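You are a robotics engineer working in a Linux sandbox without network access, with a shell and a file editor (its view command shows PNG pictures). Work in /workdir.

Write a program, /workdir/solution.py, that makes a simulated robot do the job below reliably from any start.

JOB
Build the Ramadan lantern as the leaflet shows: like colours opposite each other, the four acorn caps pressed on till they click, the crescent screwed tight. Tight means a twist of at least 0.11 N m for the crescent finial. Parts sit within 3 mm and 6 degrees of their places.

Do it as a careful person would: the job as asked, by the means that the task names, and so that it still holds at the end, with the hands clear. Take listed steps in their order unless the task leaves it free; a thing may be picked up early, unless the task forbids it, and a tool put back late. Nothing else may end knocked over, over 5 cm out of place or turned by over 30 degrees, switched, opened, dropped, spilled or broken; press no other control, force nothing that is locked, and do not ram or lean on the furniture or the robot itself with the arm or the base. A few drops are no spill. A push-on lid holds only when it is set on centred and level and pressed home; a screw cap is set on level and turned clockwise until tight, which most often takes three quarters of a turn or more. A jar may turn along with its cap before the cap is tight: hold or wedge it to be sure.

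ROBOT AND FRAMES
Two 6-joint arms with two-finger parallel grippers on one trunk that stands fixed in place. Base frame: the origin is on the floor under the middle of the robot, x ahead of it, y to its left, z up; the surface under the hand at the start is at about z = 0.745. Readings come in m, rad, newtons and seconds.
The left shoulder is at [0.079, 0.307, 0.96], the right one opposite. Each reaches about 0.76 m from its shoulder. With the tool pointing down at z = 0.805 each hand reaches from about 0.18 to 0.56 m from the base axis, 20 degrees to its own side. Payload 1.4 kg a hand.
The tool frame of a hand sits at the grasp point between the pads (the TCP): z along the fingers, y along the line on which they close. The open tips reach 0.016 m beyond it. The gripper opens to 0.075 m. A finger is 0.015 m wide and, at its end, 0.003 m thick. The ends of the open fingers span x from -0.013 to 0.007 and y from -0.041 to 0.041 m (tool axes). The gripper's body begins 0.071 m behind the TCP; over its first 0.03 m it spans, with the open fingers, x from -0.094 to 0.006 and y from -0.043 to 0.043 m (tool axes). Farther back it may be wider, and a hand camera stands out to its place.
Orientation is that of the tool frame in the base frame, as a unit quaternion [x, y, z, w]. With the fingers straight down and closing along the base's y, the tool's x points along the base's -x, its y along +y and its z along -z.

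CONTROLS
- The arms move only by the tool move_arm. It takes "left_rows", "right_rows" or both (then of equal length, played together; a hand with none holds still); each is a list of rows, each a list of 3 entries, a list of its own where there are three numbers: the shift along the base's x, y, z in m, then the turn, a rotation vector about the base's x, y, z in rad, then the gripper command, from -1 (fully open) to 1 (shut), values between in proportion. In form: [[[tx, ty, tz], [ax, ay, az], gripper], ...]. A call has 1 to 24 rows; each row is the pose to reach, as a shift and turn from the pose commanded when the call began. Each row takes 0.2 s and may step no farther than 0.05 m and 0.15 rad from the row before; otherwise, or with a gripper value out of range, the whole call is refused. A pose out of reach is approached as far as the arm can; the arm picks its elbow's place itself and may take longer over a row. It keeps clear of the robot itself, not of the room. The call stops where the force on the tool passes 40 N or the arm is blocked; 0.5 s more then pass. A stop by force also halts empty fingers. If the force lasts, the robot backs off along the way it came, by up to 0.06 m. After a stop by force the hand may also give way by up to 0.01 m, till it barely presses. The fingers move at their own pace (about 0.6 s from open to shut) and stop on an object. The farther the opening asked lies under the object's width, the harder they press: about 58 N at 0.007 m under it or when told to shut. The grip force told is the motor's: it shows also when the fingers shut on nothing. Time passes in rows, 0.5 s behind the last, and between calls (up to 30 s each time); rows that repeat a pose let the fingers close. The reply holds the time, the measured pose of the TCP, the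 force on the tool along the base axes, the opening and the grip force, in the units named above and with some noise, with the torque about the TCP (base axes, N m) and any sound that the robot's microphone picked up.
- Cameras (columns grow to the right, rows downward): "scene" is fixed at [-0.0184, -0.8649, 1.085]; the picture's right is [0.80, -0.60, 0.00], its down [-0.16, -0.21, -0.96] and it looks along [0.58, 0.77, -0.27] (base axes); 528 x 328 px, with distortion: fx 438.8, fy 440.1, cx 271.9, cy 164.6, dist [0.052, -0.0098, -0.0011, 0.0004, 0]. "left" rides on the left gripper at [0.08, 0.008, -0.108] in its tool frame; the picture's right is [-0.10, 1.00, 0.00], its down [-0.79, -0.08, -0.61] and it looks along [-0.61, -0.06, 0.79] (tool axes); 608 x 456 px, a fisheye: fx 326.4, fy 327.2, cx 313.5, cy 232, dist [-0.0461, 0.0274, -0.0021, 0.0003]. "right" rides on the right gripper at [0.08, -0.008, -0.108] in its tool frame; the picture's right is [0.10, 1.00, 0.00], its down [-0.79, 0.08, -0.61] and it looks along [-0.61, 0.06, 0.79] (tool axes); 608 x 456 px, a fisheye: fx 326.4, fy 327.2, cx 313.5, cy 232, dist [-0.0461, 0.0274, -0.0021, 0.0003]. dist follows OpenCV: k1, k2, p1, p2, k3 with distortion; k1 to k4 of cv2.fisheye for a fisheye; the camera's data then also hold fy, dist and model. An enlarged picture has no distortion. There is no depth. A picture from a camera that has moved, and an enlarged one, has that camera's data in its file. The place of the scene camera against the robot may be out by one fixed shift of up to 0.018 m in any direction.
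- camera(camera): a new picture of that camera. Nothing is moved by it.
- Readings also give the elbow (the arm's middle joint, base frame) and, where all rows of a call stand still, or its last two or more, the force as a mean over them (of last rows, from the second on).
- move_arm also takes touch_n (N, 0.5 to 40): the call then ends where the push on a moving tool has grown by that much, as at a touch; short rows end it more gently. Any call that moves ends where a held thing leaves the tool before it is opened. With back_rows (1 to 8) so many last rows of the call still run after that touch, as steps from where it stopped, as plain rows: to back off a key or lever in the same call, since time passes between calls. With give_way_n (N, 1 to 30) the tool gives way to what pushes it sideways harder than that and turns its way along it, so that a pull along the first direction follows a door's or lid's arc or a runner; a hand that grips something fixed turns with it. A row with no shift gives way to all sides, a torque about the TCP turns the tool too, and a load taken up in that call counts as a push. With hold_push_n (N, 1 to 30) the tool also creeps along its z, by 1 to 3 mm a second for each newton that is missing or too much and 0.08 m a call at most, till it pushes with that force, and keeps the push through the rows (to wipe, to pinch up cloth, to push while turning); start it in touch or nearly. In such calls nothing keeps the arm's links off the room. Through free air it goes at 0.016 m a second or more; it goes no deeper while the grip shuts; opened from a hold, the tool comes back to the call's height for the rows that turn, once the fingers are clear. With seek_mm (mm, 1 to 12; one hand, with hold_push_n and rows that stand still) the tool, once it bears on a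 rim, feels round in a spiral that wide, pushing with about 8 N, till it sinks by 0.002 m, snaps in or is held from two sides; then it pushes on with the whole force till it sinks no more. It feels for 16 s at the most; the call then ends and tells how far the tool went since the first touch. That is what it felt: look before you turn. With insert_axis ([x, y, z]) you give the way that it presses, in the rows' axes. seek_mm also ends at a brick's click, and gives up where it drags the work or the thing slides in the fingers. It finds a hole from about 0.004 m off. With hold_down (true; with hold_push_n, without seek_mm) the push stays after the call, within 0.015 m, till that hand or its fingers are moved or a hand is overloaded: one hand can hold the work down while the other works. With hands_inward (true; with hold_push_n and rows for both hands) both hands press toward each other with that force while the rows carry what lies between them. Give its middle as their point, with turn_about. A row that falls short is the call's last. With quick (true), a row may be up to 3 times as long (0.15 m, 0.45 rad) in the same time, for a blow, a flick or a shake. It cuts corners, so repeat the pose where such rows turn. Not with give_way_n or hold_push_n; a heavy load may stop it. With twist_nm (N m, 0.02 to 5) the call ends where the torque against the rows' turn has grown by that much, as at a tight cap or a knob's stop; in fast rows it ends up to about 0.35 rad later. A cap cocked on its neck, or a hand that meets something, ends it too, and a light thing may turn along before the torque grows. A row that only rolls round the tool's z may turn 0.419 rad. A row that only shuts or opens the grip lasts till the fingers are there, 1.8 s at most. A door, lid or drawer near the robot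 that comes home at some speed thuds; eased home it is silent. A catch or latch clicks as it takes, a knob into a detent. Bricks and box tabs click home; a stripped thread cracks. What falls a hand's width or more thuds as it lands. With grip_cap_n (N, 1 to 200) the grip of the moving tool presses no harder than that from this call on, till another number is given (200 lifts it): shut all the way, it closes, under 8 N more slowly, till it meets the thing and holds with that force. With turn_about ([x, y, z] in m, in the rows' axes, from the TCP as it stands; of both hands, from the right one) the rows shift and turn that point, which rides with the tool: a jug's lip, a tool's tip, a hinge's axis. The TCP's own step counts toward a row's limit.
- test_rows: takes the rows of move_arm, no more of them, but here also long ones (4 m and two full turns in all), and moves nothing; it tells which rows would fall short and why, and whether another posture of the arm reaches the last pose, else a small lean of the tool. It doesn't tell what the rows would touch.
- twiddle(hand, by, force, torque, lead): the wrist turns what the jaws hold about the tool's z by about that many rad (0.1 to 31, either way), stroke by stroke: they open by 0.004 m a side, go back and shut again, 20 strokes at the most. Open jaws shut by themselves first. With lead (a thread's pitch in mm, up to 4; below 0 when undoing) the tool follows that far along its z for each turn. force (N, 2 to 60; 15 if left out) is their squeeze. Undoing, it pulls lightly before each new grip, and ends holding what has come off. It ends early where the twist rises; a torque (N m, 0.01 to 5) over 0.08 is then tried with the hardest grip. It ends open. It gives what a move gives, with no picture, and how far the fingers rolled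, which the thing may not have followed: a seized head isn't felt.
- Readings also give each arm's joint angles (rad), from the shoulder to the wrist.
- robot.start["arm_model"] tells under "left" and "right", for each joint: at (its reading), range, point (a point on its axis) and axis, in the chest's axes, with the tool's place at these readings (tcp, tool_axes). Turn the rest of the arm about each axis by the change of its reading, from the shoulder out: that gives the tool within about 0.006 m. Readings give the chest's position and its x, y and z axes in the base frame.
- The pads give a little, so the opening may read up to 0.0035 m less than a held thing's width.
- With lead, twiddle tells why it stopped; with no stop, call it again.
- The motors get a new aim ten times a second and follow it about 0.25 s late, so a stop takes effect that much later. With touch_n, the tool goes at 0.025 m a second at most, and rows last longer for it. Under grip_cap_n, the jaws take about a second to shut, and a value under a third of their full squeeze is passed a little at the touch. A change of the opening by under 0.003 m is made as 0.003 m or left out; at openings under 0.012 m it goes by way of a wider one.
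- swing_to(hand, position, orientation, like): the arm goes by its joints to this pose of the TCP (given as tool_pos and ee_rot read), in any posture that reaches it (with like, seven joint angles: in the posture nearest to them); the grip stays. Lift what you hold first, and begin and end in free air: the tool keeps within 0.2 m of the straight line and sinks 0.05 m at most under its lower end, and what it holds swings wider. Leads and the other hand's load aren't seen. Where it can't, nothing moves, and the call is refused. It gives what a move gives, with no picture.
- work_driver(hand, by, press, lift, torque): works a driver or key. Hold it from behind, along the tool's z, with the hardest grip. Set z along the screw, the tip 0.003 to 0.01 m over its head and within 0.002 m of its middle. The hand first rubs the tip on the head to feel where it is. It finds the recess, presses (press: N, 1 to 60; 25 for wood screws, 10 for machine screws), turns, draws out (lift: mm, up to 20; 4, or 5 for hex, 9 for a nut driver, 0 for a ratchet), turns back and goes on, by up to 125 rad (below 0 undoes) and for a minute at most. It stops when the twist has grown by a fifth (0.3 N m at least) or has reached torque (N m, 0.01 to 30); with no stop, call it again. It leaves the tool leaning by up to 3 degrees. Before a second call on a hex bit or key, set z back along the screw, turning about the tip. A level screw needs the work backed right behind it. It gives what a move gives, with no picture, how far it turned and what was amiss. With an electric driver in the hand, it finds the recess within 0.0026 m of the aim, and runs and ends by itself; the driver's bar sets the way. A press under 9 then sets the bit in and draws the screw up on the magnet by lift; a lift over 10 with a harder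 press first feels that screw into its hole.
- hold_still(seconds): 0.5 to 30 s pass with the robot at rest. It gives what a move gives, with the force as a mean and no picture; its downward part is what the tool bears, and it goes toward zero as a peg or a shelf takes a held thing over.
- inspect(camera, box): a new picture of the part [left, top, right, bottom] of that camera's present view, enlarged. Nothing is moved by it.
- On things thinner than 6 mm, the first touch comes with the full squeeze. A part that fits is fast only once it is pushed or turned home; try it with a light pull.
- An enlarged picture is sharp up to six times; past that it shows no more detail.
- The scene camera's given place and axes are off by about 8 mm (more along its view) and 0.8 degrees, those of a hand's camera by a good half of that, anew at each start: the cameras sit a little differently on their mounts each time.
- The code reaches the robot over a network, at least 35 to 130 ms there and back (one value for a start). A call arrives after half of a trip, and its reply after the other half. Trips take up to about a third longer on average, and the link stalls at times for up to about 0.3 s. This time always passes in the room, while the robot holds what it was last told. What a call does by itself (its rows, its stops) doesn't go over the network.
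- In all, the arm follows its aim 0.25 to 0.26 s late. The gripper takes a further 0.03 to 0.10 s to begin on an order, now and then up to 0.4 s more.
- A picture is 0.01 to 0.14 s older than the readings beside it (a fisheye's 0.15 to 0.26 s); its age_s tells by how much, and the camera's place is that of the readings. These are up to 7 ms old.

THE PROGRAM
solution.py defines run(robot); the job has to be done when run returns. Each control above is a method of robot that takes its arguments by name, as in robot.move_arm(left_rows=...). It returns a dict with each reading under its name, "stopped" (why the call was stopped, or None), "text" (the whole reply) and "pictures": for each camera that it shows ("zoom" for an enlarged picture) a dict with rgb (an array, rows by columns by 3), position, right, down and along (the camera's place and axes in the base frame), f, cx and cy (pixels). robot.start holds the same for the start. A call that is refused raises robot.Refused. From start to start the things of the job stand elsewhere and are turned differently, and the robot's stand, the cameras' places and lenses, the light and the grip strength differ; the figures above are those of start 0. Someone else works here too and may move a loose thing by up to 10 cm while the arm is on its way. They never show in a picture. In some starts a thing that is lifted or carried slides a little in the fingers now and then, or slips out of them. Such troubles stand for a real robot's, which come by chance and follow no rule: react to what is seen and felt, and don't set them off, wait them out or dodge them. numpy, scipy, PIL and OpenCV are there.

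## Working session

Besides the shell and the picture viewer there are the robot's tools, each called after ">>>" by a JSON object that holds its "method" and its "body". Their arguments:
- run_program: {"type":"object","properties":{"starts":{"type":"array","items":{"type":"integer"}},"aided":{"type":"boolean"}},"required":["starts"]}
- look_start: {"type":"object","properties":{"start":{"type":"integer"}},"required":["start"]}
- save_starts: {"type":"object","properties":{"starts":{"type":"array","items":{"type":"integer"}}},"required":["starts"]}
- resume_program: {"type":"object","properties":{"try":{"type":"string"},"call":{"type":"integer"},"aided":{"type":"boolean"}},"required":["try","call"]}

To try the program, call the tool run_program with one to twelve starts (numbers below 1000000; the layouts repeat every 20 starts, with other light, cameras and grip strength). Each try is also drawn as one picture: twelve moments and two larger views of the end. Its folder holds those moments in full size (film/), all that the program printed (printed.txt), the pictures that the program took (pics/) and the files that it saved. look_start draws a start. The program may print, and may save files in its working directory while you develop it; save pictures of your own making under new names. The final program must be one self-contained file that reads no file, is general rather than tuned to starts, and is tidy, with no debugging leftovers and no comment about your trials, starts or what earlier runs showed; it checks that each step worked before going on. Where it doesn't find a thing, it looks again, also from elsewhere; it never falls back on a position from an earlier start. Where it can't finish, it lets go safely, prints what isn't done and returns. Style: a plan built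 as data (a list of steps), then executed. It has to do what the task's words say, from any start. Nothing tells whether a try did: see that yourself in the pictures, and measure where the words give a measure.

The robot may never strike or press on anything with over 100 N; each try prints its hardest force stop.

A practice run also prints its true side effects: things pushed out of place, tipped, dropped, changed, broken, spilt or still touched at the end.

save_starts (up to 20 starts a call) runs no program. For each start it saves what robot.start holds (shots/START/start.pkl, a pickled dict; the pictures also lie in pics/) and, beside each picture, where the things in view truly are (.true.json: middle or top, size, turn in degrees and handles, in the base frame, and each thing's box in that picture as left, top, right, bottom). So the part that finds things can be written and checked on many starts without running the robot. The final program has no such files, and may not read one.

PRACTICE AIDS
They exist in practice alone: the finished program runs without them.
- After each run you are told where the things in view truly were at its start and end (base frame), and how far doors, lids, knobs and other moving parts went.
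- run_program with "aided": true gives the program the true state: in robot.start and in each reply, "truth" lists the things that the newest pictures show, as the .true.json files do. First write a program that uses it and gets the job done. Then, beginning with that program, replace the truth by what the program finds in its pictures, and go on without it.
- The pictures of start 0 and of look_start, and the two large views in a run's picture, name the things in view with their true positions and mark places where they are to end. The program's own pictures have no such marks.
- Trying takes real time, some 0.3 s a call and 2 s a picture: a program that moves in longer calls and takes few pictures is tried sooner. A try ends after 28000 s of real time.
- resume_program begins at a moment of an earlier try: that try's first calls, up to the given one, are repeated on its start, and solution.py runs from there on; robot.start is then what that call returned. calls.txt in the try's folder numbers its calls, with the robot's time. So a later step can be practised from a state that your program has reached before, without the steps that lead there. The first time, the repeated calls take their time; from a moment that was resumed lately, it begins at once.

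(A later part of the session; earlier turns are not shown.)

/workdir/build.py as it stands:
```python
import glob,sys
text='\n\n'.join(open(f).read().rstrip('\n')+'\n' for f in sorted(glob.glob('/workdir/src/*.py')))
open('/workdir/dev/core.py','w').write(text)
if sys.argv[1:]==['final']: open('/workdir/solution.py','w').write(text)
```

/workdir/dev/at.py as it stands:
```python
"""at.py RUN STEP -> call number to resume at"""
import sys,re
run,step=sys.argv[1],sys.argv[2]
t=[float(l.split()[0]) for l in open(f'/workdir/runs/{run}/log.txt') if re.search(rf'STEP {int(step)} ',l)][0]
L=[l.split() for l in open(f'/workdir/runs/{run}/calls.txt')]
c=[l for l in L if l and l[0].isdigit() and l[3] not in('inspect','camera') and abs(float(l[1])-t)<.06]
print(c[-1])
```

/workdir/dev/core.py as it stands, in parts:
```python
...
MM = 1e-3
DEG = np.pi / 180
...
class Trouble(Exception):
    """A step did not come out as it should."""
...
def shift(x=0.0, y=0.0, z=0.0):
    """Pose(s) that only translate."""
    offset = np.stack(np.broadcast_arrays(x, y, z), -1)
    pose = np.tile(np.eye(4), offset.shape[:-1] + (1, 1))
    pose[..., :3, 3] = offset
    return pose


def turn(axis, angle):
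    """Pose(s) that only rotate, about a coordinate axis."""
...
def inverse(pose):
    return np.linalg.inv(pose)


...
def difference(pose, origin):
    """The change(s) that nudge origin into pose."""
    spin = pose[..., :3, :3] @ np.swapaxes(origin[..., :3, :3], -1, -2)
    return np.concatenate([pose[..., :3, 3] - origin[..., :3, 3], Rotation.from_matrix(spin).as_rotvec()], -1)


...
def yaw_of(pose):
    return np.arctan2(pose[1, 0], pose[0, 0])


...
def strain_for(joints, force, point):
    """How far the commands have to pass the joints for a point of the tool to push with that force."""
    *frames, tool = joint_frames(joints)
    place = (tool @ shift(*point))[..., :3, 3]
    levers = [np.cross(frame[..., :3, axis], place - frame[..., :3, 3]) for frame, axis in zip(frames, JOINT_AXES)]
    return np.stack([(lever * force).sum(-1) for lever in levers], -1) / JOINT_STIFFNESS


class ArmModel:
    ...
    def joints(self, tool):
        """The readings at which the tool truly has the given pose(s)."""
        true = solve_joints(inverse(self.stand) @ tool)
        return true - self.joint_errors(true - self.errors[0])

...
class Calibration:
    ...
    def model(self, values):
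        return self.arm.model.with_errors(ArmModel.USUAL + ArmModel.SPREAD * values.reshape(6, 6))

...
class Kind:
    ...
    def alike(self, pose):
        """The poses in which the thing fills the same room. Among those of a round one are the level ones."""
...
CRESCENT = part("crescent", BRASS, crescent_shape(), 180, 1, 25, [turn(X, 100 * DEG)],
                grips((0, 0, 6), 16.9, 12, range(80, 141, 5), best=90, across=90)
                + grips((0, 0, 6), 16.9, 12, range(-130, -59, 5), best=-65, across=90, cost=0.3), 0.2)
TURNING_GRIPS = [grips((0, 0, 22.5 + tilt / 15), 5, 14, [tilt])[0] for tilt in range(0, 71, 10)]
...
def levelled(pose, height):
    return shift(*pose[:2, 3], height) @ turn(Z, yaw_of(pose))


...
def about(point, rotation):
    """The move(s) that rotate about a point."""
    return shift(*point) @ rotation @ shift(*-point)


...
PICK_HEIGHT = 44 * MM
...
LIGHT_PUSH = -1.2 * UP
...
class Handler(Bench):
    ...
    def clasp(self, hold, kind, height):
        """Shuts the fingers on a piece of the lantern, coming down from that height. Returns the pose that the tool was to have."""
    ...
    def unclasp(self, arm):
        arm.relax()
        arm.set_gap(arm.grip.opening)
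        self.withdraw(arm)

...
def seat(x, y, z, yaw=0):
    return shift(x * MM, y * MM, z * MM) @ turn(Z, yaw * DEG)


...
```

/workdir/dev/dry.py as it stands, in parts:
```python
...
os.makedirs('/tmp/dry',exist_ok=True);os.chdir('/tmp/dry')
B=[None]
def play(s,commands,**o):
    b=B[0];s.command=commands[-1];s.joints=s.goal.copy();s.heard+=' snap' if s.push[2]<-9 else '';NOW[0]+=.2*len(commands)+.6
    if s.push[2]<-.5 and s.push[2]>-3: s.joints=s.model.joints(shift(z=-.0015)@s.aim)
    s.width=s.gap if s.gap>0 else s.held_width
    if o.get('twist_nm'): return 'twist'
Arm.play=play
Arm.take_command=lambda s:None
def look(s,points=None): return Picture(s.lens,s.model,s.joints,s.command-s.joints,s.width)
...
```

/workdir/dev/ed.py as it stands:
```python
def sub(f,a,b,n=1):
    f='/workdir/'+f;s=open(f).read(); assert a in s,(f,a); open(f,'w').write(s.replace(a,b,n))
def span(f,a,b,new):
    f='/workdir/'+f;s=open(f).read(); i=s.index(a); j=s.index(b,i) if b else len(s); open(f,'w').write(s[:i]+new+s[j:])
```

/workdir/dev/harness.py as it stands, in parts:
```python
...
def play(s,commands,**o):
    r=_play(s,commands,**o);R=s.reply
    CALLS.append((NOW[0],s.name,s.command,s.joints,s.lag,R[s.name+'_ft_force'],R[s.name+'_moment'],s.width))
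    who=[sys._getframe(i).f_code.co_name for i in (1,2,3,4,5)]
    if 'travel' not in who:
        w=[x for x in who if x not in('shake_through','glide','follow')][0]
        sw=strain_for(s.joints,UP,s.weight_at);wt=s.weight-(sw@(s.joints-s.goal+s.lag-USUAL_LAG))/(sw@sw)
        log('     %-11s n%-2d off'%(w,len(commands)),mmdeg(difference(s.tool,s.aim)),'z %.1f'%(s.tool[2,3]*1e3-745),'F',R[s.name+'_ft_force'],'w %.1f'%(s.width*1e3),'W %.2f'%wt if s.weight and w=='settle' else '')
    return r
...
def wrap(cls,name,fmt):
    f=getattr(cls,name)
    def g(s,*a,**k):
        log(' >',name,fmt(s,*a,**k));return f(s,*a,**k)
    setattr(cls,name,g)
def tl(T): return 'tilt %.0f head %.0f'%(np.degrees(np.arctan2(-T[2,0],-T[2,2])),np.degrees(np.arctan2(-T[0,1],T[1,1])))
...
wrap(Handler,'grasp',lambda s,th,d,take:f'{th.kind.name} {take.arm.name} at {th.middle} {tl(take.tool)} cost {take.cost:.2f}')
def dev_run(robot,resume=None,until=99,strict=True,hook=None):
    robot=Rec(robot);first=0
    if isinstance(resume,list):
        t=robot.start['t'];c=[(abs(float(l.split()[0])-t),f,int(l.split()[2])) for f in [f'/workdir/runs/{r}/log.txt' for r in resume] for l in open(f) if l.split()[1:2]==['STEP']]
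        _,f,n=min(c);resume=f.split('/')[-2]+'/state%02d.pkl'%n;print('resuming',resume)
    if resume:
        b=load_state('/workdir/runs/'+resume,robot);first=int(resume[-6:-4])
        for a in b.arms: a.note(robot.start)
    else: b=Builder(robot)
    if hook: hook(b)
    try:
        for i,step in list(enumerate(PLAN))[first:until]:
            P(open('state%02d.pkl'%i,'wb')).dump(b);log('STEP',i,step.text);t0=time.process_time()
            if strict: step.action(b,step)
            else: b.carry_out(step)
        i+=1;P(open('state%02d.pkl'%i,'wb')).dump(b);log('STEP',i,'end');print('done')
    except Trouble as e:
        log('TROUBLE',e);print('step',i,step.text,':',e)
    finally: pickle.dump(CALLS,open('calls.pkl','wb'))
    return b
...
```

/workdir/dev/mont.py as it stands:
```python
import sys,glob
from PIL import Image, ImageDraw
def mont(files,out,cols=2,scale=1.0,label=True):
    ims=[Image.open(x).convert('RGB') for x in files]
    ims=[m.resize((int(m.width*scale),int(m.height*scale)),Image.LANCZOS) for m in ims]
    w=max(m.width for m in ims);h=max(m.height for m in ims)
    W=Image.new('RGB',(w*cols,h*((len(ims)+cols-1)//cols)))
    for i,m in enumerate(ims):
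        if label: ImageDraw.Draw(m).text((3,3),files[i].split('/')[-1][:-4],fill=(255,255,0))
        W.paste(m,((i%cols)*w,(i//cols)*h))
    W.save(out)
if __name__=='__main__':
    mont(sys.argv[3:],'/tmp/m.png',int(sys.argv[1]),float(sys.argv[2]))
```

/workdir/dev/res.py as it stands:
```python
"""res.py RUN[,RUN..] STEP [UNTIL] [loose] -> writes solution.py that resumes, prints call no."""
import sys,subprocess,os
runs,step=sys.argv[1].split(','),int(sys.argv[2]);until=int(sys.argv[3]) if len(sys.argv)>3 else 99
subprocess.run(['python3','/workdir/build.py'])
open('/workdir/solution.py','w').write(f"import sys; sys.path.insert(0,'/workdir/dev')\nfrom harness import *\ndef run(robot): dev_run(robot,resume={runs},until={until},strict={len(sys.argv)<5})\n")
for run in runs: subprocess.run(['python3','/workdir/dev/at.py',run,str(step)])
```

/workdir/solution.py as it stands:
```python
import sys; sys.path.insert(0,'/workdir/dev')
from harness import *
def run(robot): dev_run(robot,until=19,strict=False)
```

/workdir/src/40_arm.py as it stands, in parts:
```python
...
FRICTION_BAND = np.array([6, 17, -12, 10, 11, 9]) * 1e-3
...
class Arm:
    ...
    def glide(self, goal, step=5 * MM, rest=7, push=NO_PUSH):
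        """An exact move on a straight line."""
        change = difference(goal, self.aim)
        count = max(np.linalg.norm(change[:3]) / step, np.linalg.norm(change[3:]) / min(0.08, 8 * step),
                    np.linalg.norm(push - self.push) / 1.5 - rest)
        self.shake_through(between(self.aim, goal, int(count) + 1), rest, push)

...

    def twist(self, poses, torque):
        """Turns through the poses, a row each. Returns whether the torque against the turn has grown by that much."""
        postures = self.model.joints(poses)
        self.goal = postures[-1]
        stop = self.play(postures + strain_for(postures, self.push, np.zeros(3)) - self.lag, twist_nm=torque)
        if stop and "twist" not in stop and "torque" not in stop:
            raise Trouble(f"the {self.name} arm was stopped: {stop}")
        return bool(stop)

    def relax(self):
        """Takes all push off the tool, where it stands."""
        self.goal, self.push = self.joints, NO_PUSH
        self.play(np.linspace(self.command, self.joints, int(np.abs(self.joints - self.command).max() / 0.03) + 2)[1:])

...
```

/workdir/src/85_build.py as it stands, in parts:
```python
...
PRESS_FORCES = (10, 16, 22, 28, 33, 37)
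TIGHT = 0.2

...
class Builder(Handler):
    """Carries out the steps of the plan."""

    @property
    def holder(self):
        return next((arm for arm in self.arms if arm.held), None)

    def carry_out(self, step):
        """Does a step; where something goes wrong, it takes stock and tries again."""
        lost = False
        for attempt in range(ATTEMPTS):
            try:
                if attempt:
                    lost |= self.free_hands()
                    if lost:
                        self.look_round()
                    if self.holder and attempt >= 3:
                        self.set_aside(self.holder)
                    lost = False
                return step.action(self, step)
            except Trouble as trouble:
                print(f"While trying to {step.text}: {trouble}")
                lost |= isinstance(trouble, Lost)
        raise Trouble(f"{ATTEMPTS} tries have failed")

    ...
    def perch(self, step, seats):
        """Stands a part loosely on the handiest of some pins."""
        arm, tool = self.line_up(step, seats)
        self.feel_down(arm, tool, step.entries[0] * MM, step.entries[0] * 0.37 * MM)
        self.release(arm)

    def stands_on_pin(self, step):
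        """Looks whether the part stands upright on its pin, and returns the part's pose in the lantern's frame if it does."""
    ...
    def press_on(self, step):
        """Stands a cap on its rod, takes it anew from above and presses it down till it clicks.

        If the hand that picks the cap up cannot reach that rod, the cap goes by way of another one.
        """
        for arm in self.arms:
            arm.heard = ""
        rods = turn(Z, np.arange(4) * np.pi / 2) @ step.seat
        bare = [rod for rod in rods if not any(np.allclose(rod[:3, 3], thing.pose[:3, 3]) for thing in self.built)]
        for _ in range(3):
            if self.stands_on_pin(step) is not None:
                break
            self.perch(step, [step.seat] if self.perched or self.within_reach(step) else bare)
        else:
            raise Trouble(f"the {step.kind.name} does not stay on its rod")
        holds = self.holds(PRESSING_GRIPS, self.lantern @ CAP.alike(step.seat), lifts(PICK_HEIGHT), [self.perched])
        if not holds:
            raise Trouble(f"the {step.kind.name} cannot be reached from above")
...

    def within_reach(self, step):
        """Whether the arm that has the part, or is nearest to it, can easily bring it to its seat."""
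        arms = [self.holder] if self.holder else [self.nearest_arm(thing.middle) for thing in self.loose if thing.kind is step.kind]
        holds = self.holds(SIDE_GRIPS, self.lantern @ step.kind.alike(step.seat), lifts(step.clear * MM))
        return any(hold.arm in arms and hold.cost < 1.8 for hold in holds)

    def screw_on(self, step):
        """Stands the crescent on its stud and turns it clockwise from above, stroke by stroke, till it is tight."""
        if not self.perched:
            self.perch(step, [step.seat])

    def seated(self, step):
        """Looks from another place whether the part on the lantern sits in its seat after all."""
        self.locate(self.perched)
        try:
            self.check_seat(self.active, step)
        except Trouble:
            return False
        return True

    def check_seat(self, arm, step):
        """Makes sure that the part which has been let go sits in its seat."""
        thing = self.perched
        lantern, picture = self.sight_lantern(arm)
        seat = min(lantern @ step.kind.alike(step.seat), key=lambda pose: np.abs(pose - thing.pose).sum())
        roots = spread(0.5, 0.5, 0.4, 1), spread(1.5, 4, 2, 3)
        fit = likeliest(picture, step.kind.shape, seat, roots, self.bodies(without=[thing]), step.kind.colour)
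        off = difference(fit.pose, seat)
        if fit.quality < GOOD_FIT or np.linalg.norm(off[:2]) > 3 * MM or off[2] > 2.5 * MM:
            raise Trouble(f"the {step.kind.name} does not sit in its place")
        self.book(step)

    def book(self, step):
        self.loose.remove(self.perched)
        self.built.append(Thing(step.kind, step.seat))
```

```bash
cd /workdir && PYTHONPATH=dev python3 - <<'E'
from ed import *
f='src/85_build.py'
sub(f,'TIGHT = 0.2','TIGHT = 0.15\nMOST_STROKES = 24\nSTROKE_STEP = 0.02')
span(f,'    def screw_on','    def seated','''    def screw_on(self, step):
        """Stands the crescent on its stud and turns it clockwise, stroke by stroke, till it is tight."""
        for _ in range(MOST_STROKES):
            pose = self.stands_on_pin(step)
            if pose is None:
                self.perch(step, [step.seat])
            elif self.stroke(levelled(step.seat @ turn(Z, yaw_of(pose)), np.clip(pose[2, 3], step.seat[2, 3], step.seat[2, 3] + 6 * MM))):
                return self.book(step)
        raise Trouble(f"the {step.kind.name} does not get tight")

    def stroke(self, pose):
        """Turns the crescent, which has that pose on the lantern, as far as a hand can. Returns whether it has got tight."""
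        poses = self.lantern @ CRESCENT.alike(pose)
        for angle in np.arange(150, 29, -15) * DEG:
            turns = about(poses[0, :3, 3], turn(Z, np.linspace(0, -angle, 7)))
            holds = self.holds(TURNING_GRIPS, poses, np.concatenate([turns, shift(z=PICK_HEIGHT) @ turns[[0, -1]]]), [self.perched])
            if holds:
                break
        else:
            raise Trouble("no hand can turn the crescent")
        hold = min(holds, key=lambda hold: hold.cost + hold.grip.cost)
        arm, thing = hold.arm, self.perched
        tool = self.clasp(hold, CRESCENT, PICK_HEIGHT)
        try:
            arm.glide(tool, rest=3, push=2 * LIGHT_PUSH)
            axis = (tool @ inverse(hold.grip.pose))[:3, 3]
            return arm.twist(about(axis, turn(Z, -np.arange(0, angle, STROKE_STEP))) @ tool, TIGHT)
        finally:
            thing.pose = thing.pose @ turn(Z, difference(arm.tool, tool)[5])
            self.unclasp(arm)

''')
span(f,'    @property\n    def clicked','    def within_reach','''    @property
    def clicked(self):
        heard = " ".join(arm.heard for arm in self.arms)
        return heard.count("snap") + heard.count("click") > heard.count("pop")

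    def taken(self, seat):
        return any(np.allclose(seat[:3, 3], thing.pose[:3, 3]) for thing in self.built)

''')
sub(f,'''        rods = turn(Z, np.arange(4) * np.pi / 2) @ step.seat
        bare = [rod for rod in rods if not any(np.allclose(rod[:3, 3], thing.pose[:3, 3]) for thing in self.built)]
''','''        bare = [rod for rod in turn(Z, np.arange(4) * np.pi / 2) @ step.seat if not self.taken(rod)]
''')
sub(f,'''                    lost = False
                return step''','''                    lost = False
                    if step.kind and self.taken(step.seat):
                        return
                return step''')
span('src/40_arm.py','    def twist','    def relax','''    def twist(self, poses, torque):
        """Turns through the poses, a row each. Returns whether the torque against the turn has grown by that much."""
        postures = self.model.joints(poses)
        lead = strain_for(postures, self.push, np.zeros(3))
        lead += 0.7 * np.abs(FRICTION_BAND) * np.tanh(np.diff(postures, axis=0, prepend=postures[:1]) / 0.001)
        self.goal = postures[-1]
        stop = self.play(postures + lead - self.lag, twist_nm=torque)
        if stop and "twist" not in stop and "torque" not in stop:
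            raise Trouble(f"the {self.name} arm was stopped: {stop}")
        return bool(stop)

''')
sub('dev/dry.py',"    if o.get('twist_nm'): return 'twist'","    if o.get('twist_nm'):\n        TW[0]+=len(commands)*.02\n        if TW[0]>8: TW[0]=0;return 'twist'")
sub('dev/dry.py',"B=[None]","B=[None];TW=[0]")
sub('dev/harness.py',"'w %.1f'%(s.width*1e3),","'w %.1f'%(s.width*1e3),('M %s'%R[s.name+'_moment'] if w in('twist','stroke','relax') else ''),")
sub('dev/harness.py',"def dev_run(","wrap(Handler,'clasp',lambda s,h,k,_:f'{k.name} {h.arm.name} {tl(h.tool)} cost {h.cost:.2f} yaw {np.degrees(yaw_of(inverse(s.lantern)@h.pose)):.0f} z {h.pose[2,3]*1e3-745:.1f}')\ndef dev_run(")
E
export OMP_NUM_THREADS=1 OPENBLAS_NUM_THREADS=1; python3 build.py; python3 dev/dry.py 023_start0 | tail -12;  python3 dev/res.py 023_start0,023_start5,023_start11,023_start14 13 18 loose
```

```text
 > grasp dome right at [ 0.535 -0.487  0.787] tilt 30 head -38 cost 0.82
 > carry tilt 30 head 4 room 0.61
17 set the dome into the collar 0.4s 901
 > grasp crescent right at [ 0.359 -0.297  0.756] tilt -15 head 39 cost 0.73
 > carry tilt 85 head 94 room 0.30
 > clasp crescent left tilt 30 head 4 cost 0.71 yaw 0 z 182.4
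 > clasp crescent right tilt 30 head 65 cost 0.64 yaw 61 z 182.4
 > clasp crescent left tilt 30 head -25 cost 0.64 yaw -29 z 182.4
 > clasp crescent right tilt 30 head 66 cost 0.62 yaw 62 z 182.4
 > clasp crescent left tilt 30 head -24 cost 0.62 yaw -28 z 182.4
18 screw the crescent onto the dome 1.4s 1130
023_start0 [ 0.347 -0.017] cpu 30 sim 1130 []
['428', '890.5', 's', 'move_arm']
['413', '854.6', 's', 'move_arm']
['474', '974.0', 's', 'move_arm']
['395', '822.6', 's', 'move_arm']
```

>>> {"method": "resume_program", "body": {"try": "023_start0", "call": 428}}

```text
start 0: the program ran to its end; ended at 1470 s after 270 calls; force stops 0; side effects: none; picture: runs/024_start0/film.png
truly, at the start (base frame, m): brass lantern base middle [0.446, -0.078, 0.805], turned -113.0 degrees; grooved pillar middle [0.349, 0.107, 0.797], turned -90.0 degrees; grooved pillar middle [0.413, 0.107, 0.797], turned -90.0 degrees; grooved pillar middle [0.477, 0.107, 0.797], turned -90.0 degrees; grooved pillar middle [0.541, 0.107, 0.797], turned -90.0 degrees; red glass pane middle [0.385, 0.307, 0.794], turned -90.0 degrees; green glass pane middle [0.385, 0.202, 0.794], turned -90.0 degrees; green glass pane middle [0.505, 0.307, 0.794], turned -90.0 degrees; red glass pane middle [0.505, 0.202, 0.794], turned -90.0 degrees; candle holder middle [0.436, -0.394, 0.759], turned 167.0 degrees; battery candle middle [0.374, -0.35, 0.781], turned 69.0 degrees; lantern top plate middle [0.487, -0.303, 0.758], turned -90.0 degrees; lantern dome middle [0.541, -0.486, 0.786], turned -128.0 degrees; acorn cap middle [0.313, -0.367, 0.757], turned 33.0 degrees; acorn cap middle [0.354, -0.397, 0.757], turned 136.0 degrees; acorn cap middle [0.611, -0.35, 0.752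], turned 13.0 degrees
truly, at the end (base frame, m): brass lantern base middle [0.373, -0.027, 0.805], turned -163.0 degrees; grooved pillar middle [0.4, 0.023, 0.804], turned -75.0 degrees; grooved pillar middle [0.422, -0.054, 0.804], turned -163.0 degrees; grooved pillar middle [0.323, 0.0, 0.804], turned -163.0 degrees; grooved pillar middle [0.346, -0.076, 0.804], turned -163.0 degrees; red glass pane middle [0.411, -0.015, 0.806], turned 106.0 degrees; green glass pane middle [0.384, -0.064, 0.806], turned 17.0 degrees; green glass pane middle [0.362, 0.011, 0.806], turned -163.0 degrees; red glass pane middle [0.334, -0.038, 0.806], turned -73.0 degrees; candle holder middle [0.372, -0.028, 0.766], turned 175.0 degrees; battery candle middle [0.373, -0.028, 0.791], turned 167.0 degrees; lantern top plate middle [0.372, -0.026, 0.86], turned 107.0 degrees; lantern dome middle [0.372, -0.026, 0.896], turned -73.0 degrees; acorn cap middle [0.423, -0.054, 0.865], turned -32.0 degrees; acorn cap middle [0.4, 0.023, 0.865], turned -98.0 degrees; acorn cap middle [0.346, -0.077, 0.865], turned -89.0 degrees
resuming 023_start0/state13.pkl
done
```

>>> {"method": "resume_program", "body": {"try": "023_start14", "call": 395}}

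```text
start 14: the program ran to its end; ended at 1407 s after 269 calls; force stops 0; side effects: none; picture: runs/025_start14/film.png
truly, at the start (base frame, m): brass lantern base middle [0.424, 0.096, 0.805], turned -91.0 degrees; grooved pillar middle [0.299, 0.257, 0.797], turned -90.0 degrees; grooved pillar middle [0.363, 0.257, 0.797], turned -90.0 degrees; grooved pillar middle [0.427, 0.257, 0.797], turned -90.0 degrees; grooved pillar middle [0.491, 0.257, 0.797], turned -90.0 degrees; red glass pane middle [0.335, 0.457, 0.794], turned -90.0 degrees; green glass pane middle [0.335, 0.352, 0.794], turned -90.0 degrees; green glass pane middle [0.455, 0.457, 0.794], turned -90.0 degrees; red glass pane middle [0.455, 0.352, 0.794], turned -90.0 degrees; candle holder middle [0.342, -0.119, 0.759], turned 35.0 degrees; battery candle middle [0.337, -0.184, 0.781], turned -53.0 degrees; lantern top plate middle [0.45, -0.114, 0.758], turned 178.0 degrees; lantern dome middle [0.46, -0.248, 0.786], turned -88.0 degrees; acorn cap middle [0.399, -0.234, 0.757], turned 44.0 degrees; acorn cap middle [0.414, -0.309, 0.757], turned -107.0 degrees; acorn cap middle [0.561, -0.329, 0.752], turned 1.0 degrees
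truly, at the end (base frame, m): brass lantern base middle [0.375, 0.044, 0.805], turned -85.0 degrees; grooved pillar middle [0.331, 0.081, 0.804], turned 5.0 degrees; grooved pillar middle [0.411, 0.088, 0.804], turned -85.0 degrees; grooved pillar middle [0.418, 0.008, 0.804], turned -84.0 degrees; grooved pillar middle [0.338, 0.001, 0.804], turned -175.0 degrees; red glass pane middle [0.415, 0.048, 0.806], turned 95.0 degrees; green glass pane middle [0.379, 0.005, 0.806], turned -175.0 degrees; green glass pane middle [0.372, 0.084, 0.806], turned -175.0 degrees; red glass pane middle [0.335, 0.042, 0.806], turned 95.0 degrees; candle holder middle [0.374, 0.044, 0.766], turned 18.0 degrees; battery candle middle [0.374, 0.044, 0.791], turned -59.0 degrees; lantern top plate middle [0.374, 0.044, 0.86], turned -85.0 degrees; lantern dome middle [0.374, 0.044, 0.896], turned -85.0 degrees; acorn cap middle [0.411, 0.088, 0.865], turned -31.0 degrees; acorn cap middle [0.418, 0.008, 0.865], turned -119.0 degrees; acorn cap middle [0.339, 0.001, 0.865], turned -117.0 degrees
resuming 023_start14/state13.pkl
done
```

```bash
cd /workdir && for r in 024_start0 025_start14; do echo == $r; dev/lg $r "settle|set_gap|withdraw|reach_down|sight_lantern|release|relax" | cut -c1-130 | grep -Ev "examine|fit... grasp" ; done
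```

```text
== 024_start0
 890.5 STEP 13 press acorn cap 1 onto its rod
 901.6 > grasp acorn cap right at [ 0.344 -0.399 0.757] tilt -19 head -134 cost 0.73
 916.4 fit003 check_hold cap q0.68 n117 s3.4 [1,-0.7,-1,0,0.7,-0.1] far+0.04
 924.0 > carry tilt 71 head 62 room 0.26
 924.0 fit004 check_hold cap q0.72 n118 s1.5 [0.4,-0.1,-0.8,-0,0.1,0] far+0.00
 928.5 fit006 check_hold cap q0.71 n119 s0.5 [-0,0,0,0,-0.2,-0] far+0.01
 938.2 feel_down n10 off [1.4,-1.9,-1.6,-0.4,0.4,-0.6] z 128.8 w 13.3 
 950.5 > grasp acorn cap left at [ 0.337 -0.078 0.867] tilt 0 head 56 cost 0.73
 970.7 fit013 check_hold cap q0.71 n39 s2.2 [1.2,-0.2,0.1,-0.2,0.3,0] far+0.03
 972.7 > carry tilt 1 head 62 room 0.35
 972.7 fit014 check_hold cap q0.56 n42 s0.8 [-0.3,-0.1,0.3,-0,-0.2,-0] far+0.04
 977.1 fit016 check_hold cap q0.53 n42 s0.2 [0.1,0,0,-0.1,0,0] far+0.06
 986.4 feel_down n10 off [0.1,-0.8,-2.5,-0.1,0.1,-0] z 134.7 w 13.3 
 993.5 > clasp acorn cap left tilt 0 head 62 cost 0.70 yaw 45 z 111.5
1010.1 press_on n8 off [-1,-1.3,1.3,-0.1,-0,0] z 131.2 w 13.3 
1011.9 ! move_arm None {'heard': 'snap'}
1011.9 press_on n6 off [-0.3,-0.7,0.5,-0.2,0,-0.1] z 130.5 w 13.3 
1014.9 press_on n12 off [-0.9,-1.1,0,-0,0.2,0] z 129.9 w 13.3 
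1019.0 STEP 14 press acorn cap 2 onto its rod
1025.9 > grasp acorn cap right at [ 0.306 -0.369 0.757] tilt -20 head 123 cost 3.19
1051.8 fit023 check_hold cap q0.64 n94 s3.1 [0.7,-0.7,-1,0.1,-0,-0.1] far+0.05
1056.9 > carry tilt 70 head 77 room 0.62
1056.9 fit024 check_hold cap q0.74 n94 s1.0 [0.3,-0,-0.5,-0,0.1,0.1] far+0.01
1061.4 fit026 check_hold cap q0.75 n94 s0.6 [0.2,0,-0.3,-0,0,0] far-0.00
1073.5 feel_down n10 off [0.2,-0.9,-3.6,-0.6,0.1,-0.3] z 125.8 w 13.3 
1080.7 > clasp acorn cap right tilt 0 head 136 cost 0.71 yaw 120 z 111.5
1096.4 press_on n8 off [-1.4,1.2,2.7,-0,-0.1,0.2] z 133.7 w 13.7 
1098.2 ! move_arm None {'heard': 'snap'}
1098.2 press_on n6 off [-0.3,-0.6,1.9,0.3,-0.1,-0.4] z 132.9 w 13.7 
1101.2 press_on n12 off [-1.4,-0.3,1.4,-0.1,0,0.1] z 132.3 w 13.7 
1105.3 STEP 15 press acorn cap 3 onto its rod
1112.8 > grasp acorn cap right at [ 0.554 -0.363 0.757] tilt 15 head 0 cost 0.69
1126.9 fit033 check_hold cap q0.74 n75 s3.8 [-0.1,-1.5,0,-0.3,-0,0.2] far+0.00
1126.9 > put_down [ 0.365 -0.432 0.757]
1129.3 > carry tilt 0 head -30 room 0.62
1140.9 put_down n12 off [-1.5,-0.1,2.2,0,0.3,0] z 26.3 w 17.9 
1148.6 > grasp acorn cap right at [ 0.357 -0.438 0.759] tilt -19 head -120 cost 0.56
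1167.2 fit036 check_hold cap q0.70 n100 s2.5 [1,-0.7,-0.1,0.1,0.3,-0.2] far+0.02
1174.6 > carry tilt 70 head 62 room 0.28
1174.6 fit037 check_hold cap q0.74 n100 s0.9 [0.3,-0.1,-0.5,0,-0,-0.1] far+0.00
1179.7 fit039 check_hold cap q0.70 n95 s0.6 [-0,0,0.1,0,-0.3,-0.1] far+0.00
1191.9 feel_down n10 off [0.3,-0.5,-2,-0.4,0.2,-0.2] z 128.1 w 13.3 
1203.2 > grasp acorn cap right at [ 0.337 -0.078 0.867] tilt 1 head 49 cost 0.62
1220.1 fit046 check_hold cap q0.65 n47 s2.6 [-0.2,-0.8,0.2,-0.5,0,-0] far+0.13
1224.3 > carry tilt -0 head 152 room 0.43
1224.3 fit047 check_hold cap q0.64 n47 s1.3 [-0.3,0,0.4,-0.3,-0.2,-0] far+0.09
1229.0 fit049 check_hold cap q0.63 n48 s1.1 [0,0.1,0.1,-0.4,0.1,-0] far+0.09
1241.1 feel_down n10 off [-0.6,1.2,-1.8,-0.1,0,0.2] z 135.0 w 14.0 
1254.3 > clasp acorn cap right tilt 0 head 152 cost 0.67 yaw 135 z 111.5
1275.3 press_on n8 off [-1.9,-0.9,1.9,-0.1,0.1,-0.3] z 132.8 w 13.7 
1277.1 ! move_arm None {'heard': 'snap'}
1277.1 press_on n6 off [-2.2,-1,1.1,-0.1,0.3,-0] z 132.0 w 13.7 
1280.1 press_on n12 off [-2.3,-0.9,1.1,-0.4,-0.1,0.2] z 132.0 w 13.7 
1284.3 STEP 16 press acorn cap 4 onto its rod
1292.7 > grasp acorn cap right at [ 0.602 -0.35 0.752] tilt 30 head -1 cost 0.76
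1312.0 fit056 check_hold cap q0.63 n73 s1.9 [-0.7,-0,-0.6,0,-0,-0.2] far-0.04
1312.0 > put_down [ 0.355 -0.448 0.757]
1314.6 > carry tilt 0 head -30 room 0.62
1323.6 put_down n12 off [-1.7,0.4,3.2,0,0.3,0.1] z 25.3 w 18.3 
1331.8 > grasp acorn cap right at [ 0.357 -0.438 0.757] tilt -15 head 61 cost 0.58
1345.8 fit059 check_hold cap q0.73 n117 s3.0 [0.9,-0.8,-0.7,0.1,-0.3,-0.3] far+0.02
1350.3 > carry tilt 75 head 77 room 0.37
1350.3 fit060 check_hold cap q0.71 n117 s1.0 [0.2,0,-0.5,0,-0.1,-0] far+0.00
1355.4 fit062 check_hold cap q0.71 n117 s0.8 [0.1,-0,-0.2,0,-0.3,-0] far+0.00
1368.0 feel_down n10 off [-0.2,-0,-3.6,-0.5,0.5,-0.3] z 125.8 w 13.3 
1375.7 > clasp acorn cap right tilt 0 head 62 cost 0.68 yaw 45 z 111.5
1396.0 press_on n8 off [-0.6,0.3,0.8,-0.1,0.2,-0.1] z 131.5 w 13.3 
1397.8 press_on n6 off [-1.4,0.9,0.7,-0.1,0.2,0] z 131.4 w 13.3 
1399.6 ! move_arm None {'heard': 'snap'}
1399.6 press_on n6 off [0.7,1.5,1.4,0.3,-0,-0.1] z 132.1 w 13.3 
1403.4 press_on n16 off [-1,1.1,-0.3,-0,0.3,0.1] z 130.4 w 13.3 
1407.7 STEP 17 set the dome into the collar
1411.3 > grasp dome right at [ 0.531 -0.488 0.788] tilt 30 head -38 cost 0.89
1435.2 fit069 check_hold dome q0.56 n240 s2.2 [0.4,-0.7,-0.1,0.4,-0.2,-0.2] far+0.01
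1439.5 > carry tilt 30 head 16 room 0.63
1439.5 fit070 check_hold dome q0.55 n239 s1.1 [0.2,-0.1,-0.1,-0.4,-0,0] far+0.01
1444.5 fit072 check_hold dome q0.56 n239 s0.5 [0,0.1,0.1,-0.1,0.1,0.1] far+0.01
1457.1 feel_down n10 off [-2,-0.1,3.2,0.1,0.3,0.2] z 139.7 w 56.9 
1461.9 feel_down n21 off [0.1,-0.7,-4.2,-0.2,0.4,-0.2] z 132.3 w 56.9 
1462.9 insert n2 off [0.5,-0,-0.7,-0,0.3,-0.1] z 132.3 w 56.9 
1464.8 feel_down n7 off [-0.8,0.7,-1.1,-0.3,-0,0] z 132.4 w 56.9 
1469.4 fit075 check_seat dome q0.62 n258 s2.9 [-0.5,1,0.9,-0,-0,-0.4] far-0.01
1469.4 STEP 18 end
== 025_start14
 822.6 STEP 13 press acorn cap 1 onto its rod
 831.7 > grasp acorn cap right at [ 0.396 -0.231 0.757] tilt -9 head 45 cost 1.06
 856.6 fit003 check_hold cap q0.72 n107 s1.5 [0.2,-0.3,-0.6,-0,-0.2,0.1] far+0.01
 861.3 > carry tilt 80 head 80 room 0.61
 861.3 fit004 check_hold cap q0.69 n107 s1.8 [0.5,-0,-0.9,-0,0.2,0.1] far+0.04
 865.9 fit006 check_hold cap q0.74 n109 s0.9 [0.3,0,-0.4,-0,0,0.1] far+0.01
 875.7 feel_down n10 off [-0.6,-0.1,-4.1,-0.5,0.6,-0.5] z 123.7 w 13.4 
 891.0 > grasp acorn cap left at [0.418 0.012 0.866] tilt 10 head -80 cost 0.79
 911.0 fit013 check_hold cap q0.59 n56 s1.8 [-0.8,0.4,0.1,0.1,-0.1,-0] far+0.06
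 914.8 > carry tilt 10 head 5 room 0.41
 914.8 fit014 check_hold cap q0.59 n56 s0.5 [-0.1,-0,0.2,0.1,-0,-0] far+0.05
 919.7 fit016 check_hold cap q0.57 n56 s0.6 [-0.1,0,0.3,-0,-0,0] far+0.06
 932.0 feel_down n10 off [1.6,0.9,-3.2,0.3,-0.2,0.2] z 132.8 w 13.7 
 938.9 > clasp acorn cap left tilt 0 head -130 cost 0.69 yaw -135 z 111.5
 957.8 press_on n8 off [0.3,0.1,1.5,-0.2,-0.2,-0.1] z 132.7 w 13.7 
 959.6 press_on n6 off [-0,-1,2,-0.2,-0.2,-0.2] z 133.3 w 13.7 
 961.4 ! move_arm None {'heard': 'snap'}
 961.4 press_on n6 off [0.6,-2.3,2.9,-0.3,-0.5,-0.2] z 134.1 w 13.7 
 965.2 press_on n16 off [-0.4,-0.6,-0.5,0.3,-0.1,0.1] z 130.7 w 13.7 
 969.4 STEP 14 press acorn cap 2 onto its rod
 978.4 > grasp acorn cap right at [ 0.417 -0.308 0.758] tilt -19 head -110 cost 0.59
1002.1 fit023 check_hold cap q0.75 n106 s2.2 [0.6,-0.3,-0.7,0.1,-0.3,-0.3] far+0.04
1009.6 > carry tilt 70 head 80 room 0.70
1009.6 fit024 check_hold cap q0.76 n107 s0.5 [0.1,-0,-0.2,-0,-0.1,0.1] far+0.00
1014.4 fit026 check_hold cap q0.76 n108 s0.3 [0,0.1,-0.1,-0,0,0] far-0.00
1024.0 feel_down n10 off [1.3,-1.8,-2.8,-0.3,0.2,-0.4] z 125.8 w 13.4 
1035.9 > clasp acorn cap right tilt 0 head -70 cost 0.87 yaw -75 z 111.5
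1054.0 press_on n8 off [1.3,1.5,6.3,0.5,-0.3,-0] z 136.4 w 13.7 
1055.8 ! move_arm None {'heard': 'snap'}
1055.8 press_on n6 off [1.6,1.7,7.9,0.7,-0.8,0] z 138.0 w 13.7 
1059.0 press_on n12 off [0.7,1.3,2.8,0.5,-0.2,0] z 132.9 w 13.7 
1063.3 STEP 15 press acorn cap 3 onto its rod
1069.2 > grasp acorn cap right at [ 0.26 -0.333 0.757] tilt -15 head 4 cost 1.27
1083.8 fit033 check_hold cap q0.81 n79 s2.7 [0.2,-1,-0.2,-0.3,-0,0.3] far+0.03
1083.8 > put_down [ 0.34 -0.14 0.757]
1087.7 > carry tilt 0 head 90 room 0.69
1099.3 put_down n12 off [-2.4,0.3,2.1,-0.1,0.4,0] z 24.2 w 18.2 
1107.5 > grasp acorn cap right at [ 0.348 -0.141 0.758] tilt -14 head -0 cost 0.57
1124.4 fit036 check_hold cap q0.74 n104 s1.3 [0.5,-0.2,-0.3,0,-0.1,0] far+0.00
1129.2 > carry tilt 75 head 50 room 0.31
1129.2 fit037 check_hold cap q0.67 n104 s1.2 [0.3,-0,-0.4,-0,0.5,0] far+0.01
1134.1 fit039 check_hold cap q0.68 n104 s0.9 [-0.1,-0,0.1,-0,-0.4,0.1] far+0.00
1146.6 feel_down n10 off [2.1,-1.2,-2.7,-0.6,0.3,-0.5] z 125.9 w 13.4 
1162.2 > grasp acorn cap left at [0.337 0.003 0.866] tilt 2 head -86 cost 0.67
1181.3 fit046 check_hold cap q0.54 n50 s2.0 [-0.7,0.6,-0.1,0.2,0,0] far+0.06
1183.9 > carry tilt 0 head -40 room 0.38
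1183.9 fit047 check_hold cap q0.56 n49 s0.7 [0,0.1,-0.2,0.1,0.2,0] far+0.11
1188.8 fit049 check_hold cap q0.60 n49 s0.5 [0.1,-0,-0.1,0.1,0.1,-0] far+0.04
1198.6 feel_down n10 off [1.4,0.3,-2.1,0.1,-0.2,0] z 134.4 w 13.4 
1205.9 > clasp acorn cap left tilt 0 head -40 cost 0.68 yaw -45 z 111.5
1220.7 press_on n8 off [0.8,0.2,1.8,-0,-0,0] z 132.8 w 13.2 
1222.5 ! move_arm None {'heard': 'snap'}
1222.5 press_on n6 off [-0.4,-1,1.4,0,-0.2,-0.3] z 132.4 w 13.2 
1225.5 press_on n12 off [1.9,0.8,0.3,-0.3,-0.2,0.3] z 131.2 w 13.2 
1229.7 STEP 16 press acorn cap 4 onto its rod
1237.5 > grasp acorn cap right at [ 0.559 -0.329 0.752] tilt 15 head -8 cost 0.77
1256.5 fit056 check_hold cap q0.80 n86 s1.5 [-2.1,0.6,-2.4,1.4,-0.3,-0.3] FAR near0.33
1256.5 > put_down [ 0.34 -0.14 0.757]
1260.7 > carry tilt -15 head -91 room 0.26
1272.4 put_down n12 off [0.7,-0.5,3.7,0.2,-0.4,0.2] z 25.8 w 18.2 
1279.9 > grasp acorn cap right at [ 0.348 -0.139 0.758] tilt -9 head 3 cost 0.55
1294.2 fit059 check_hold cap q0.77 n110 s1.9 [1,-0.2,-0.2,-0.1,0.1,0.1] far+0.02
1298.9 > carry tilt 70 head 50 room 0.38
1298.9 fit060 check_hold cap q0.70 n110 s1.0 [0.2,-0,-0.4,-0,0.3,0.1] far+0.01
1303.8 fit062 check_hold cap q0.65 n112 s0.8 [-0.1,-0.1,0.2,-0,-0.3,0.1] far+0.01
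1316.1 feel_down n10 off [0.8,-0.1,-2.4,-0.5,0.3,-0.1] z 128.5 w 13.4 
1327.1 > clasp acorn cap left tilt 0 head -145 cost 0.69 yaw -150 z 111.5
1343.9 press_on n8 off [0.5,-0.2,2.5,-0.1,-0.3,-0.1] z 133.5 w 13.4 
1345.7 press_on n6 off [0.3,-0.3,2.6,-0,-0.3,-0.1] z 133.5 w 13.4 
1347.5 ! move_arm None {'heard': 'snap'}
1347.5 press_on n6 off [1.3,-2,3.8,-0.7,-0.5,-0] z 134.7 w 13.4 
1351.3 press_on n16 off [1.4,0.6,0.5,0,-0.1,-0.1] z 131.4 w 13.4 
1355.8 STEP 17 set the dome into the collar
1363.4 > grasp dome right at [ 0.46 -0.245 0.788] tilt 30 head 3 cost 0.71
1377.2 fit069 check_hold dome q0.64 n254 s1.7 [-0.1,-0.2,0.3,0.2,-0.5,0.4] far+0.01
1380.9 > carry tilt 30 head 5 room 0.43
1380.9 fit070 check_hold dome q0.58 n254 s0.9 [-0.1,0,0.2,-0.3,-0.1,0.1] far+0.00
1385.9 fit072 check_hold dome q0.55 n254 s0.7 [0.1,-0.1,-0,0.2,0.1,-0] far+0.02
1398.3 feel_down n10 off [0.4,-1.4,-3.7,-0.2,0.5,-0.2] z 134.6 w 57.1 
1399.3 insert n2 off [0.4,-0.7,-0.9,0.1,0.2,0.2] z 133.9 w 57.1 
1401.3 feel_down n7 off [-0.4,-0,-1.4,0,0.1,0.1] z 133.9 w 57.1 
1406.5 fit075 check_seat dome q0.65 n228 s1.4 [-0.1,-0.4,0.6,0.2,-0.1,0.1] far-0.01
1406.5 STEP 18 end
```

View /workdir/runs/025_start14/film.png

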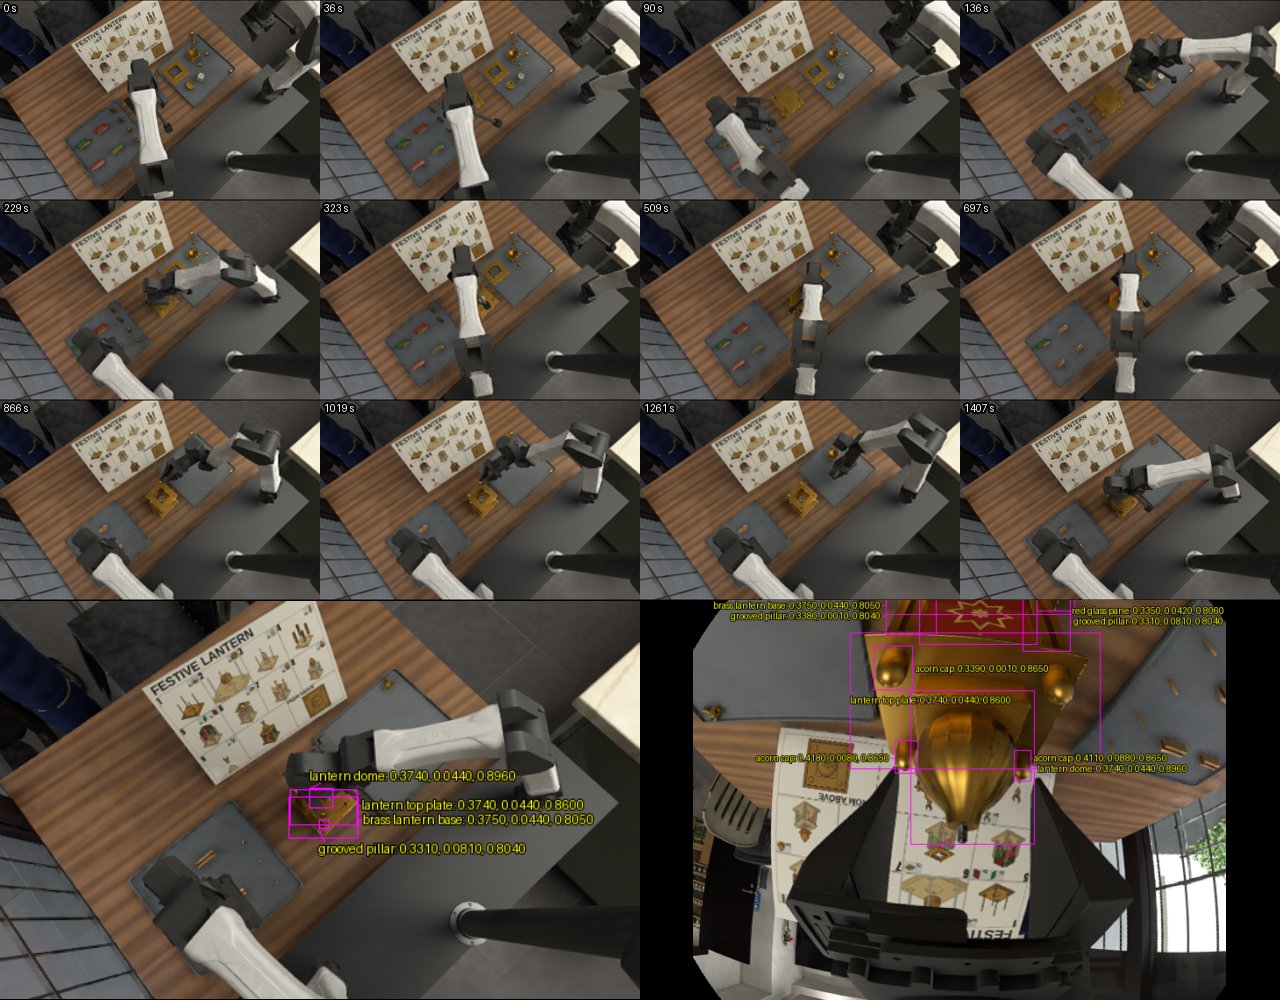

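```bash
cd /workdir
export OMP_NUM_THREADS=1 OPENBLAS_NUM_THREADS=1; python3 dev/res.py 025_start14,024_start0 18 19; head -3 runs/025_start14/calls.txt; tail -3 runs/025_start14/calls.txt
```

```text
['663', '1406.5', 's', 'move_arm']
['697', '1469.4', 's', 'move_arm']
1 0.8 s swing_to
2 1.6 s swing_to
3 3.6 s move_arm
662 1404.3 s move_arm
663 1406.5 s move_arm
664 1406.6 s inspect
```

>>> {"method": "resume_program", "body": {"try": "025_start14", "call": 663}}

```text
start 14: the program ran to its end; ended at 1523 s after 41 calls; force stops 0; side effects: fanous crescent is still touched; picture: runs/026_start14/film.png
truly, at the start (base frame, m): brass lantern base middle [0.424, 0.096, 0.805], turned -91.0 degrees; grooved pillar middle [0.299, 0.257, 0.797], turned -90.0 degrees; grooved pillar middle [0.363, 0.257, 0.797], turned -90.0 degrees; grooved pillar middle [0.427, 0.257, 0.797], turned -90.0 degrees; grooved pillar middle [0.491, 0.257, 0.797], turned -90.0 degrees; red glass pane middle [0.335, 0.457, 0.794], turned -90.0 degrees; green glass pane middle [0.335, 0.352, 0.794], turned -90.0 degrees; green glass pane middle [0.455, 0.457, 0.794], turned -90.0 degrees; red glass pane middle [0.455, 0.352, 0.794], turned -90.0 degrees; candle holder middle [0.342, -0.119, 0.759], turned 35.0 degrees; battery candle middle [0.337, -0.184, 0.781], turned -53.0 degrees; lantern top plate middle [0.45, -0.114, 0.758], turned 178.0 degrees; lantern dome middle [0.46, -0.248, 0.786], turned -88.0 degrees; acorn cap middle [0.399, -0.234, 0.757], turned 44.0 degrees; acorn cap middle [0.414, -0.309, 0.757], turned -107.0 degrees; acorn cap middle [0.561, -0.329, 0.752], turned 1.0 degrees
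truly, at the end (base frame, m): brass lantern base middle [0.375, 0.044, 0.805], turned -85.0 degrees; grooved pillar middle [0.331, 0.081, 0.804], turned 5.0 degrees; grooved pillar middle [0.411, 0.088, 0.804], turned -85.0 degrees; grooved pillar middle [0.418, 0.008, 0.804], turned -84.0 degrees; grooved pillar middle [0.338, 0.001, 0.805], turned -175.0 degrees; red glass pane middle [0.415, 0.048, 0.806], turned 95.0 degrees; green glass pane middle [0.379, 0.005, 0.806], turned -175.0 degrees; green glass pane middle [0.372, 0.084, 0.806], turned -175.0 degrees; red glass pane middle [0.335, 0.041, 0.806], turned 95.0 degrees; lantern top plate middle [0.374, 0.044, 0.86], turned -85.0 degrees; lantern dome middle [0.374, 0.042, 0.897], turned -85.0 degrees; acorn cap middle [0.411, 0.088, 0.865], turned -31.0 degrees; acorn cap middle [0.418, 0.008, 0.865], turned -119.0 degrees; acorn cap middle [0.339, 0.001, 0.865], turned -117.0 degrees; acorn cap middle [0.331, 0.081, 0.865], turned -64.0 degrees; crescent finial middle [0.373, 0.041, 0.953], turned 177.0 degrees
resuming 025_start14/state18.pkl
step 18 screw the crescent onto the dome : the crescent does not go in
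```

```bash
cd /workdir && dev/lg 026_start14 "set_gap|withdraw|reach_down|release|relax" | cut -c1-140; ls runs/026_start14/fits | grep jpg; rm -f /tmp/m.png; python3 dev/mont.py 3 0.7 runs/026_start14/fits/00{1,3,4,5,6,7}.jpg
```

```text
1406.5 STEP 18 screw the crescent onto the dome
1409.8 fit001 examine crescent q0.71 n307 s1.0 [-0.5,-1.3,0.9,-0.5,-0.7,-3.6] 
1409.8 > grasp crescent right at [ 0.512 -0.311 0.758] tilt -9 head -65 cost 0.86
1415.3 fit002 grasp crescent q0.77 n273 s2.7 [-1.8,0.7,-0.6,0.3,0.3,0.4] far+0.01
1419.0 settle n13 off [2.7,0.5,2.5,-0.2,-0.5,-0.1] z 44.7 w 29.7 
1421.6 settle n10 off [0,-0.1,1,-0.1,-0.1,0.2] z 43.2 w 29.7 
1428.2 fit003 check_hold crescent q0.63 n169 s2.1 [0.1,-0.2,0.6,-0,-0.1,0.7] far+0.01
1435.8 > carry tilt 90 head 95 room 0.34
1435.8 fit004 check_hold crescent q0.61 n170 s1.4 [0.3,-0,-0.5,0.4,0.2,-0.1] far+0.01
1435.8 fit005 sight_lantern lantern q0.55 n468 s2.8 [1.2,0.8,1,-0,-0,0.3] far+0.00
1440.7 settle n11 off [1.9,-0.7,3.5,0.4,-0.8,-0.3] z 200.8 w 15.7 W -0.02
1443.3 settle n10 off [1.4,-0.7,0.6,0.1,-0.3,-0.4] z 197.9 w 15.7 W 0.33
1443.3 fit006 check_hold crescent q0.68 n158 s0.7 [-0.2,0.1,0.2,0.1,-0.2,0] far+0.01
1443.3 fit007 sight_lantern lantern q0.58 n539 s1.7 [-0.2,0.4,-0.2,0.2,-0.2,0.1] far+0.00
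1448.0 settle n10 off [0.3,-0.6,-2,-0.3,0.4,-0.1] z 193.9 w 15.7 W 0.96
1450.6 settle n10 off [0.6,-1.1,-1.2,-0.2,0.2,-0.2] z 194.7 w 15.7 W 1.04
1453.2 settle n10 off [1.1,-0.9,-0.3,-0.1,0.2,-0.3] z 195.6 w 15.7 W 0.98
1455.9 feel_down n10 off [-0.8,-0.4,0.7,-0.1,0.6,0.2] z 189.7 w 15.7 
1460.7 feel_down n21 off [0.7,-1,1.3,-0,0.2,-0.2] z 190.3 w 15.7 
1463.5 feel_down n11 off [0.3,-2.9,-6.2,-0.6,1.3,-0.2] z 189.7 w 15.7 
1466.1 feel_down n10 off [0.5,-1.5,1,-0.1,0.7,-0] z 190.0 w 15.7 
1470.9 feel_down n21 off [-1.1,0.7,0.9,0.1,0.4,0.2] z 190.0 w 15.7 
1473.9 feel_down n12 off [-1.1,0.8,-5.6,-0.5,0.7,-0.2] z 190.3 w 15.7 
1476.5 feel_down n10 off [-1.4,1.6,1,-0.1,0.5,0] z 190.0 w 15.7 
1481.3 feel_down n21 off [-0.9,0.5,0.8,-0.2,0.6,0.1] z 189.8 w 15.7 
1484.2 feel_down n11 off [0.5,-0.8,-6.9,-0.7,1,-0.5] z 189.0 w 15.7 
1486.8 feel_down n10 off [0.8,-1.5,1.1,0,0.2,-0.2] z 190.1 w 15.7 
1491.6 feel_down n21 off [0,0.6,1.1,0,0.3,0] z 190.1 w 15.7 
1494.4 feel_down n11 off [-2,0.1,-6.4,-0.6,1.2,0.2] z 189.5 w 15.7 
1497.0 feel_down n10 off [-2,0.1,0.8,-0.2,0.6,0.5] z 189.8 w 15.7 
1501.8 feel_down n21 off [-1.7,0.2,0.8,-0.2,0.6,0.6] z 189.8 w 15.7 
1504.8 feel_down n12 off [0.4,-2.1,-6.7,-0.7,1.2,-0.3] z 189.2 w 15.7 
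1507.4 feel_down n10 off [0.1,-2.1,0.6,-0.1,0.7,0.2] z 189.6 w 15.7 
1512.2 feel_down n21 off [0.1,-2.2,0.9,-0.1,0.6,-0] z 189.9 w 15.7 
1515.7 feel_down n13 off [-1.8,1.8,-6.8,-0.4,0.7,-0.1] z 189.1 w 15.7 
1518.3 feel_down n10 off [-1.4,2.5,1.1,-0.1,0.4,0.3] z 190.1 w 15.7 
1523.1 feel_down n21 off [-1.7,1.4,1.9,0,0.2,0] z 190.9 w 15.7 
1523.1 TROUBLE the crescent does not go in
001.jpg
002.jpg
003.jpg
004.jpg
005.jpg
006.jpg
007.jpg
```

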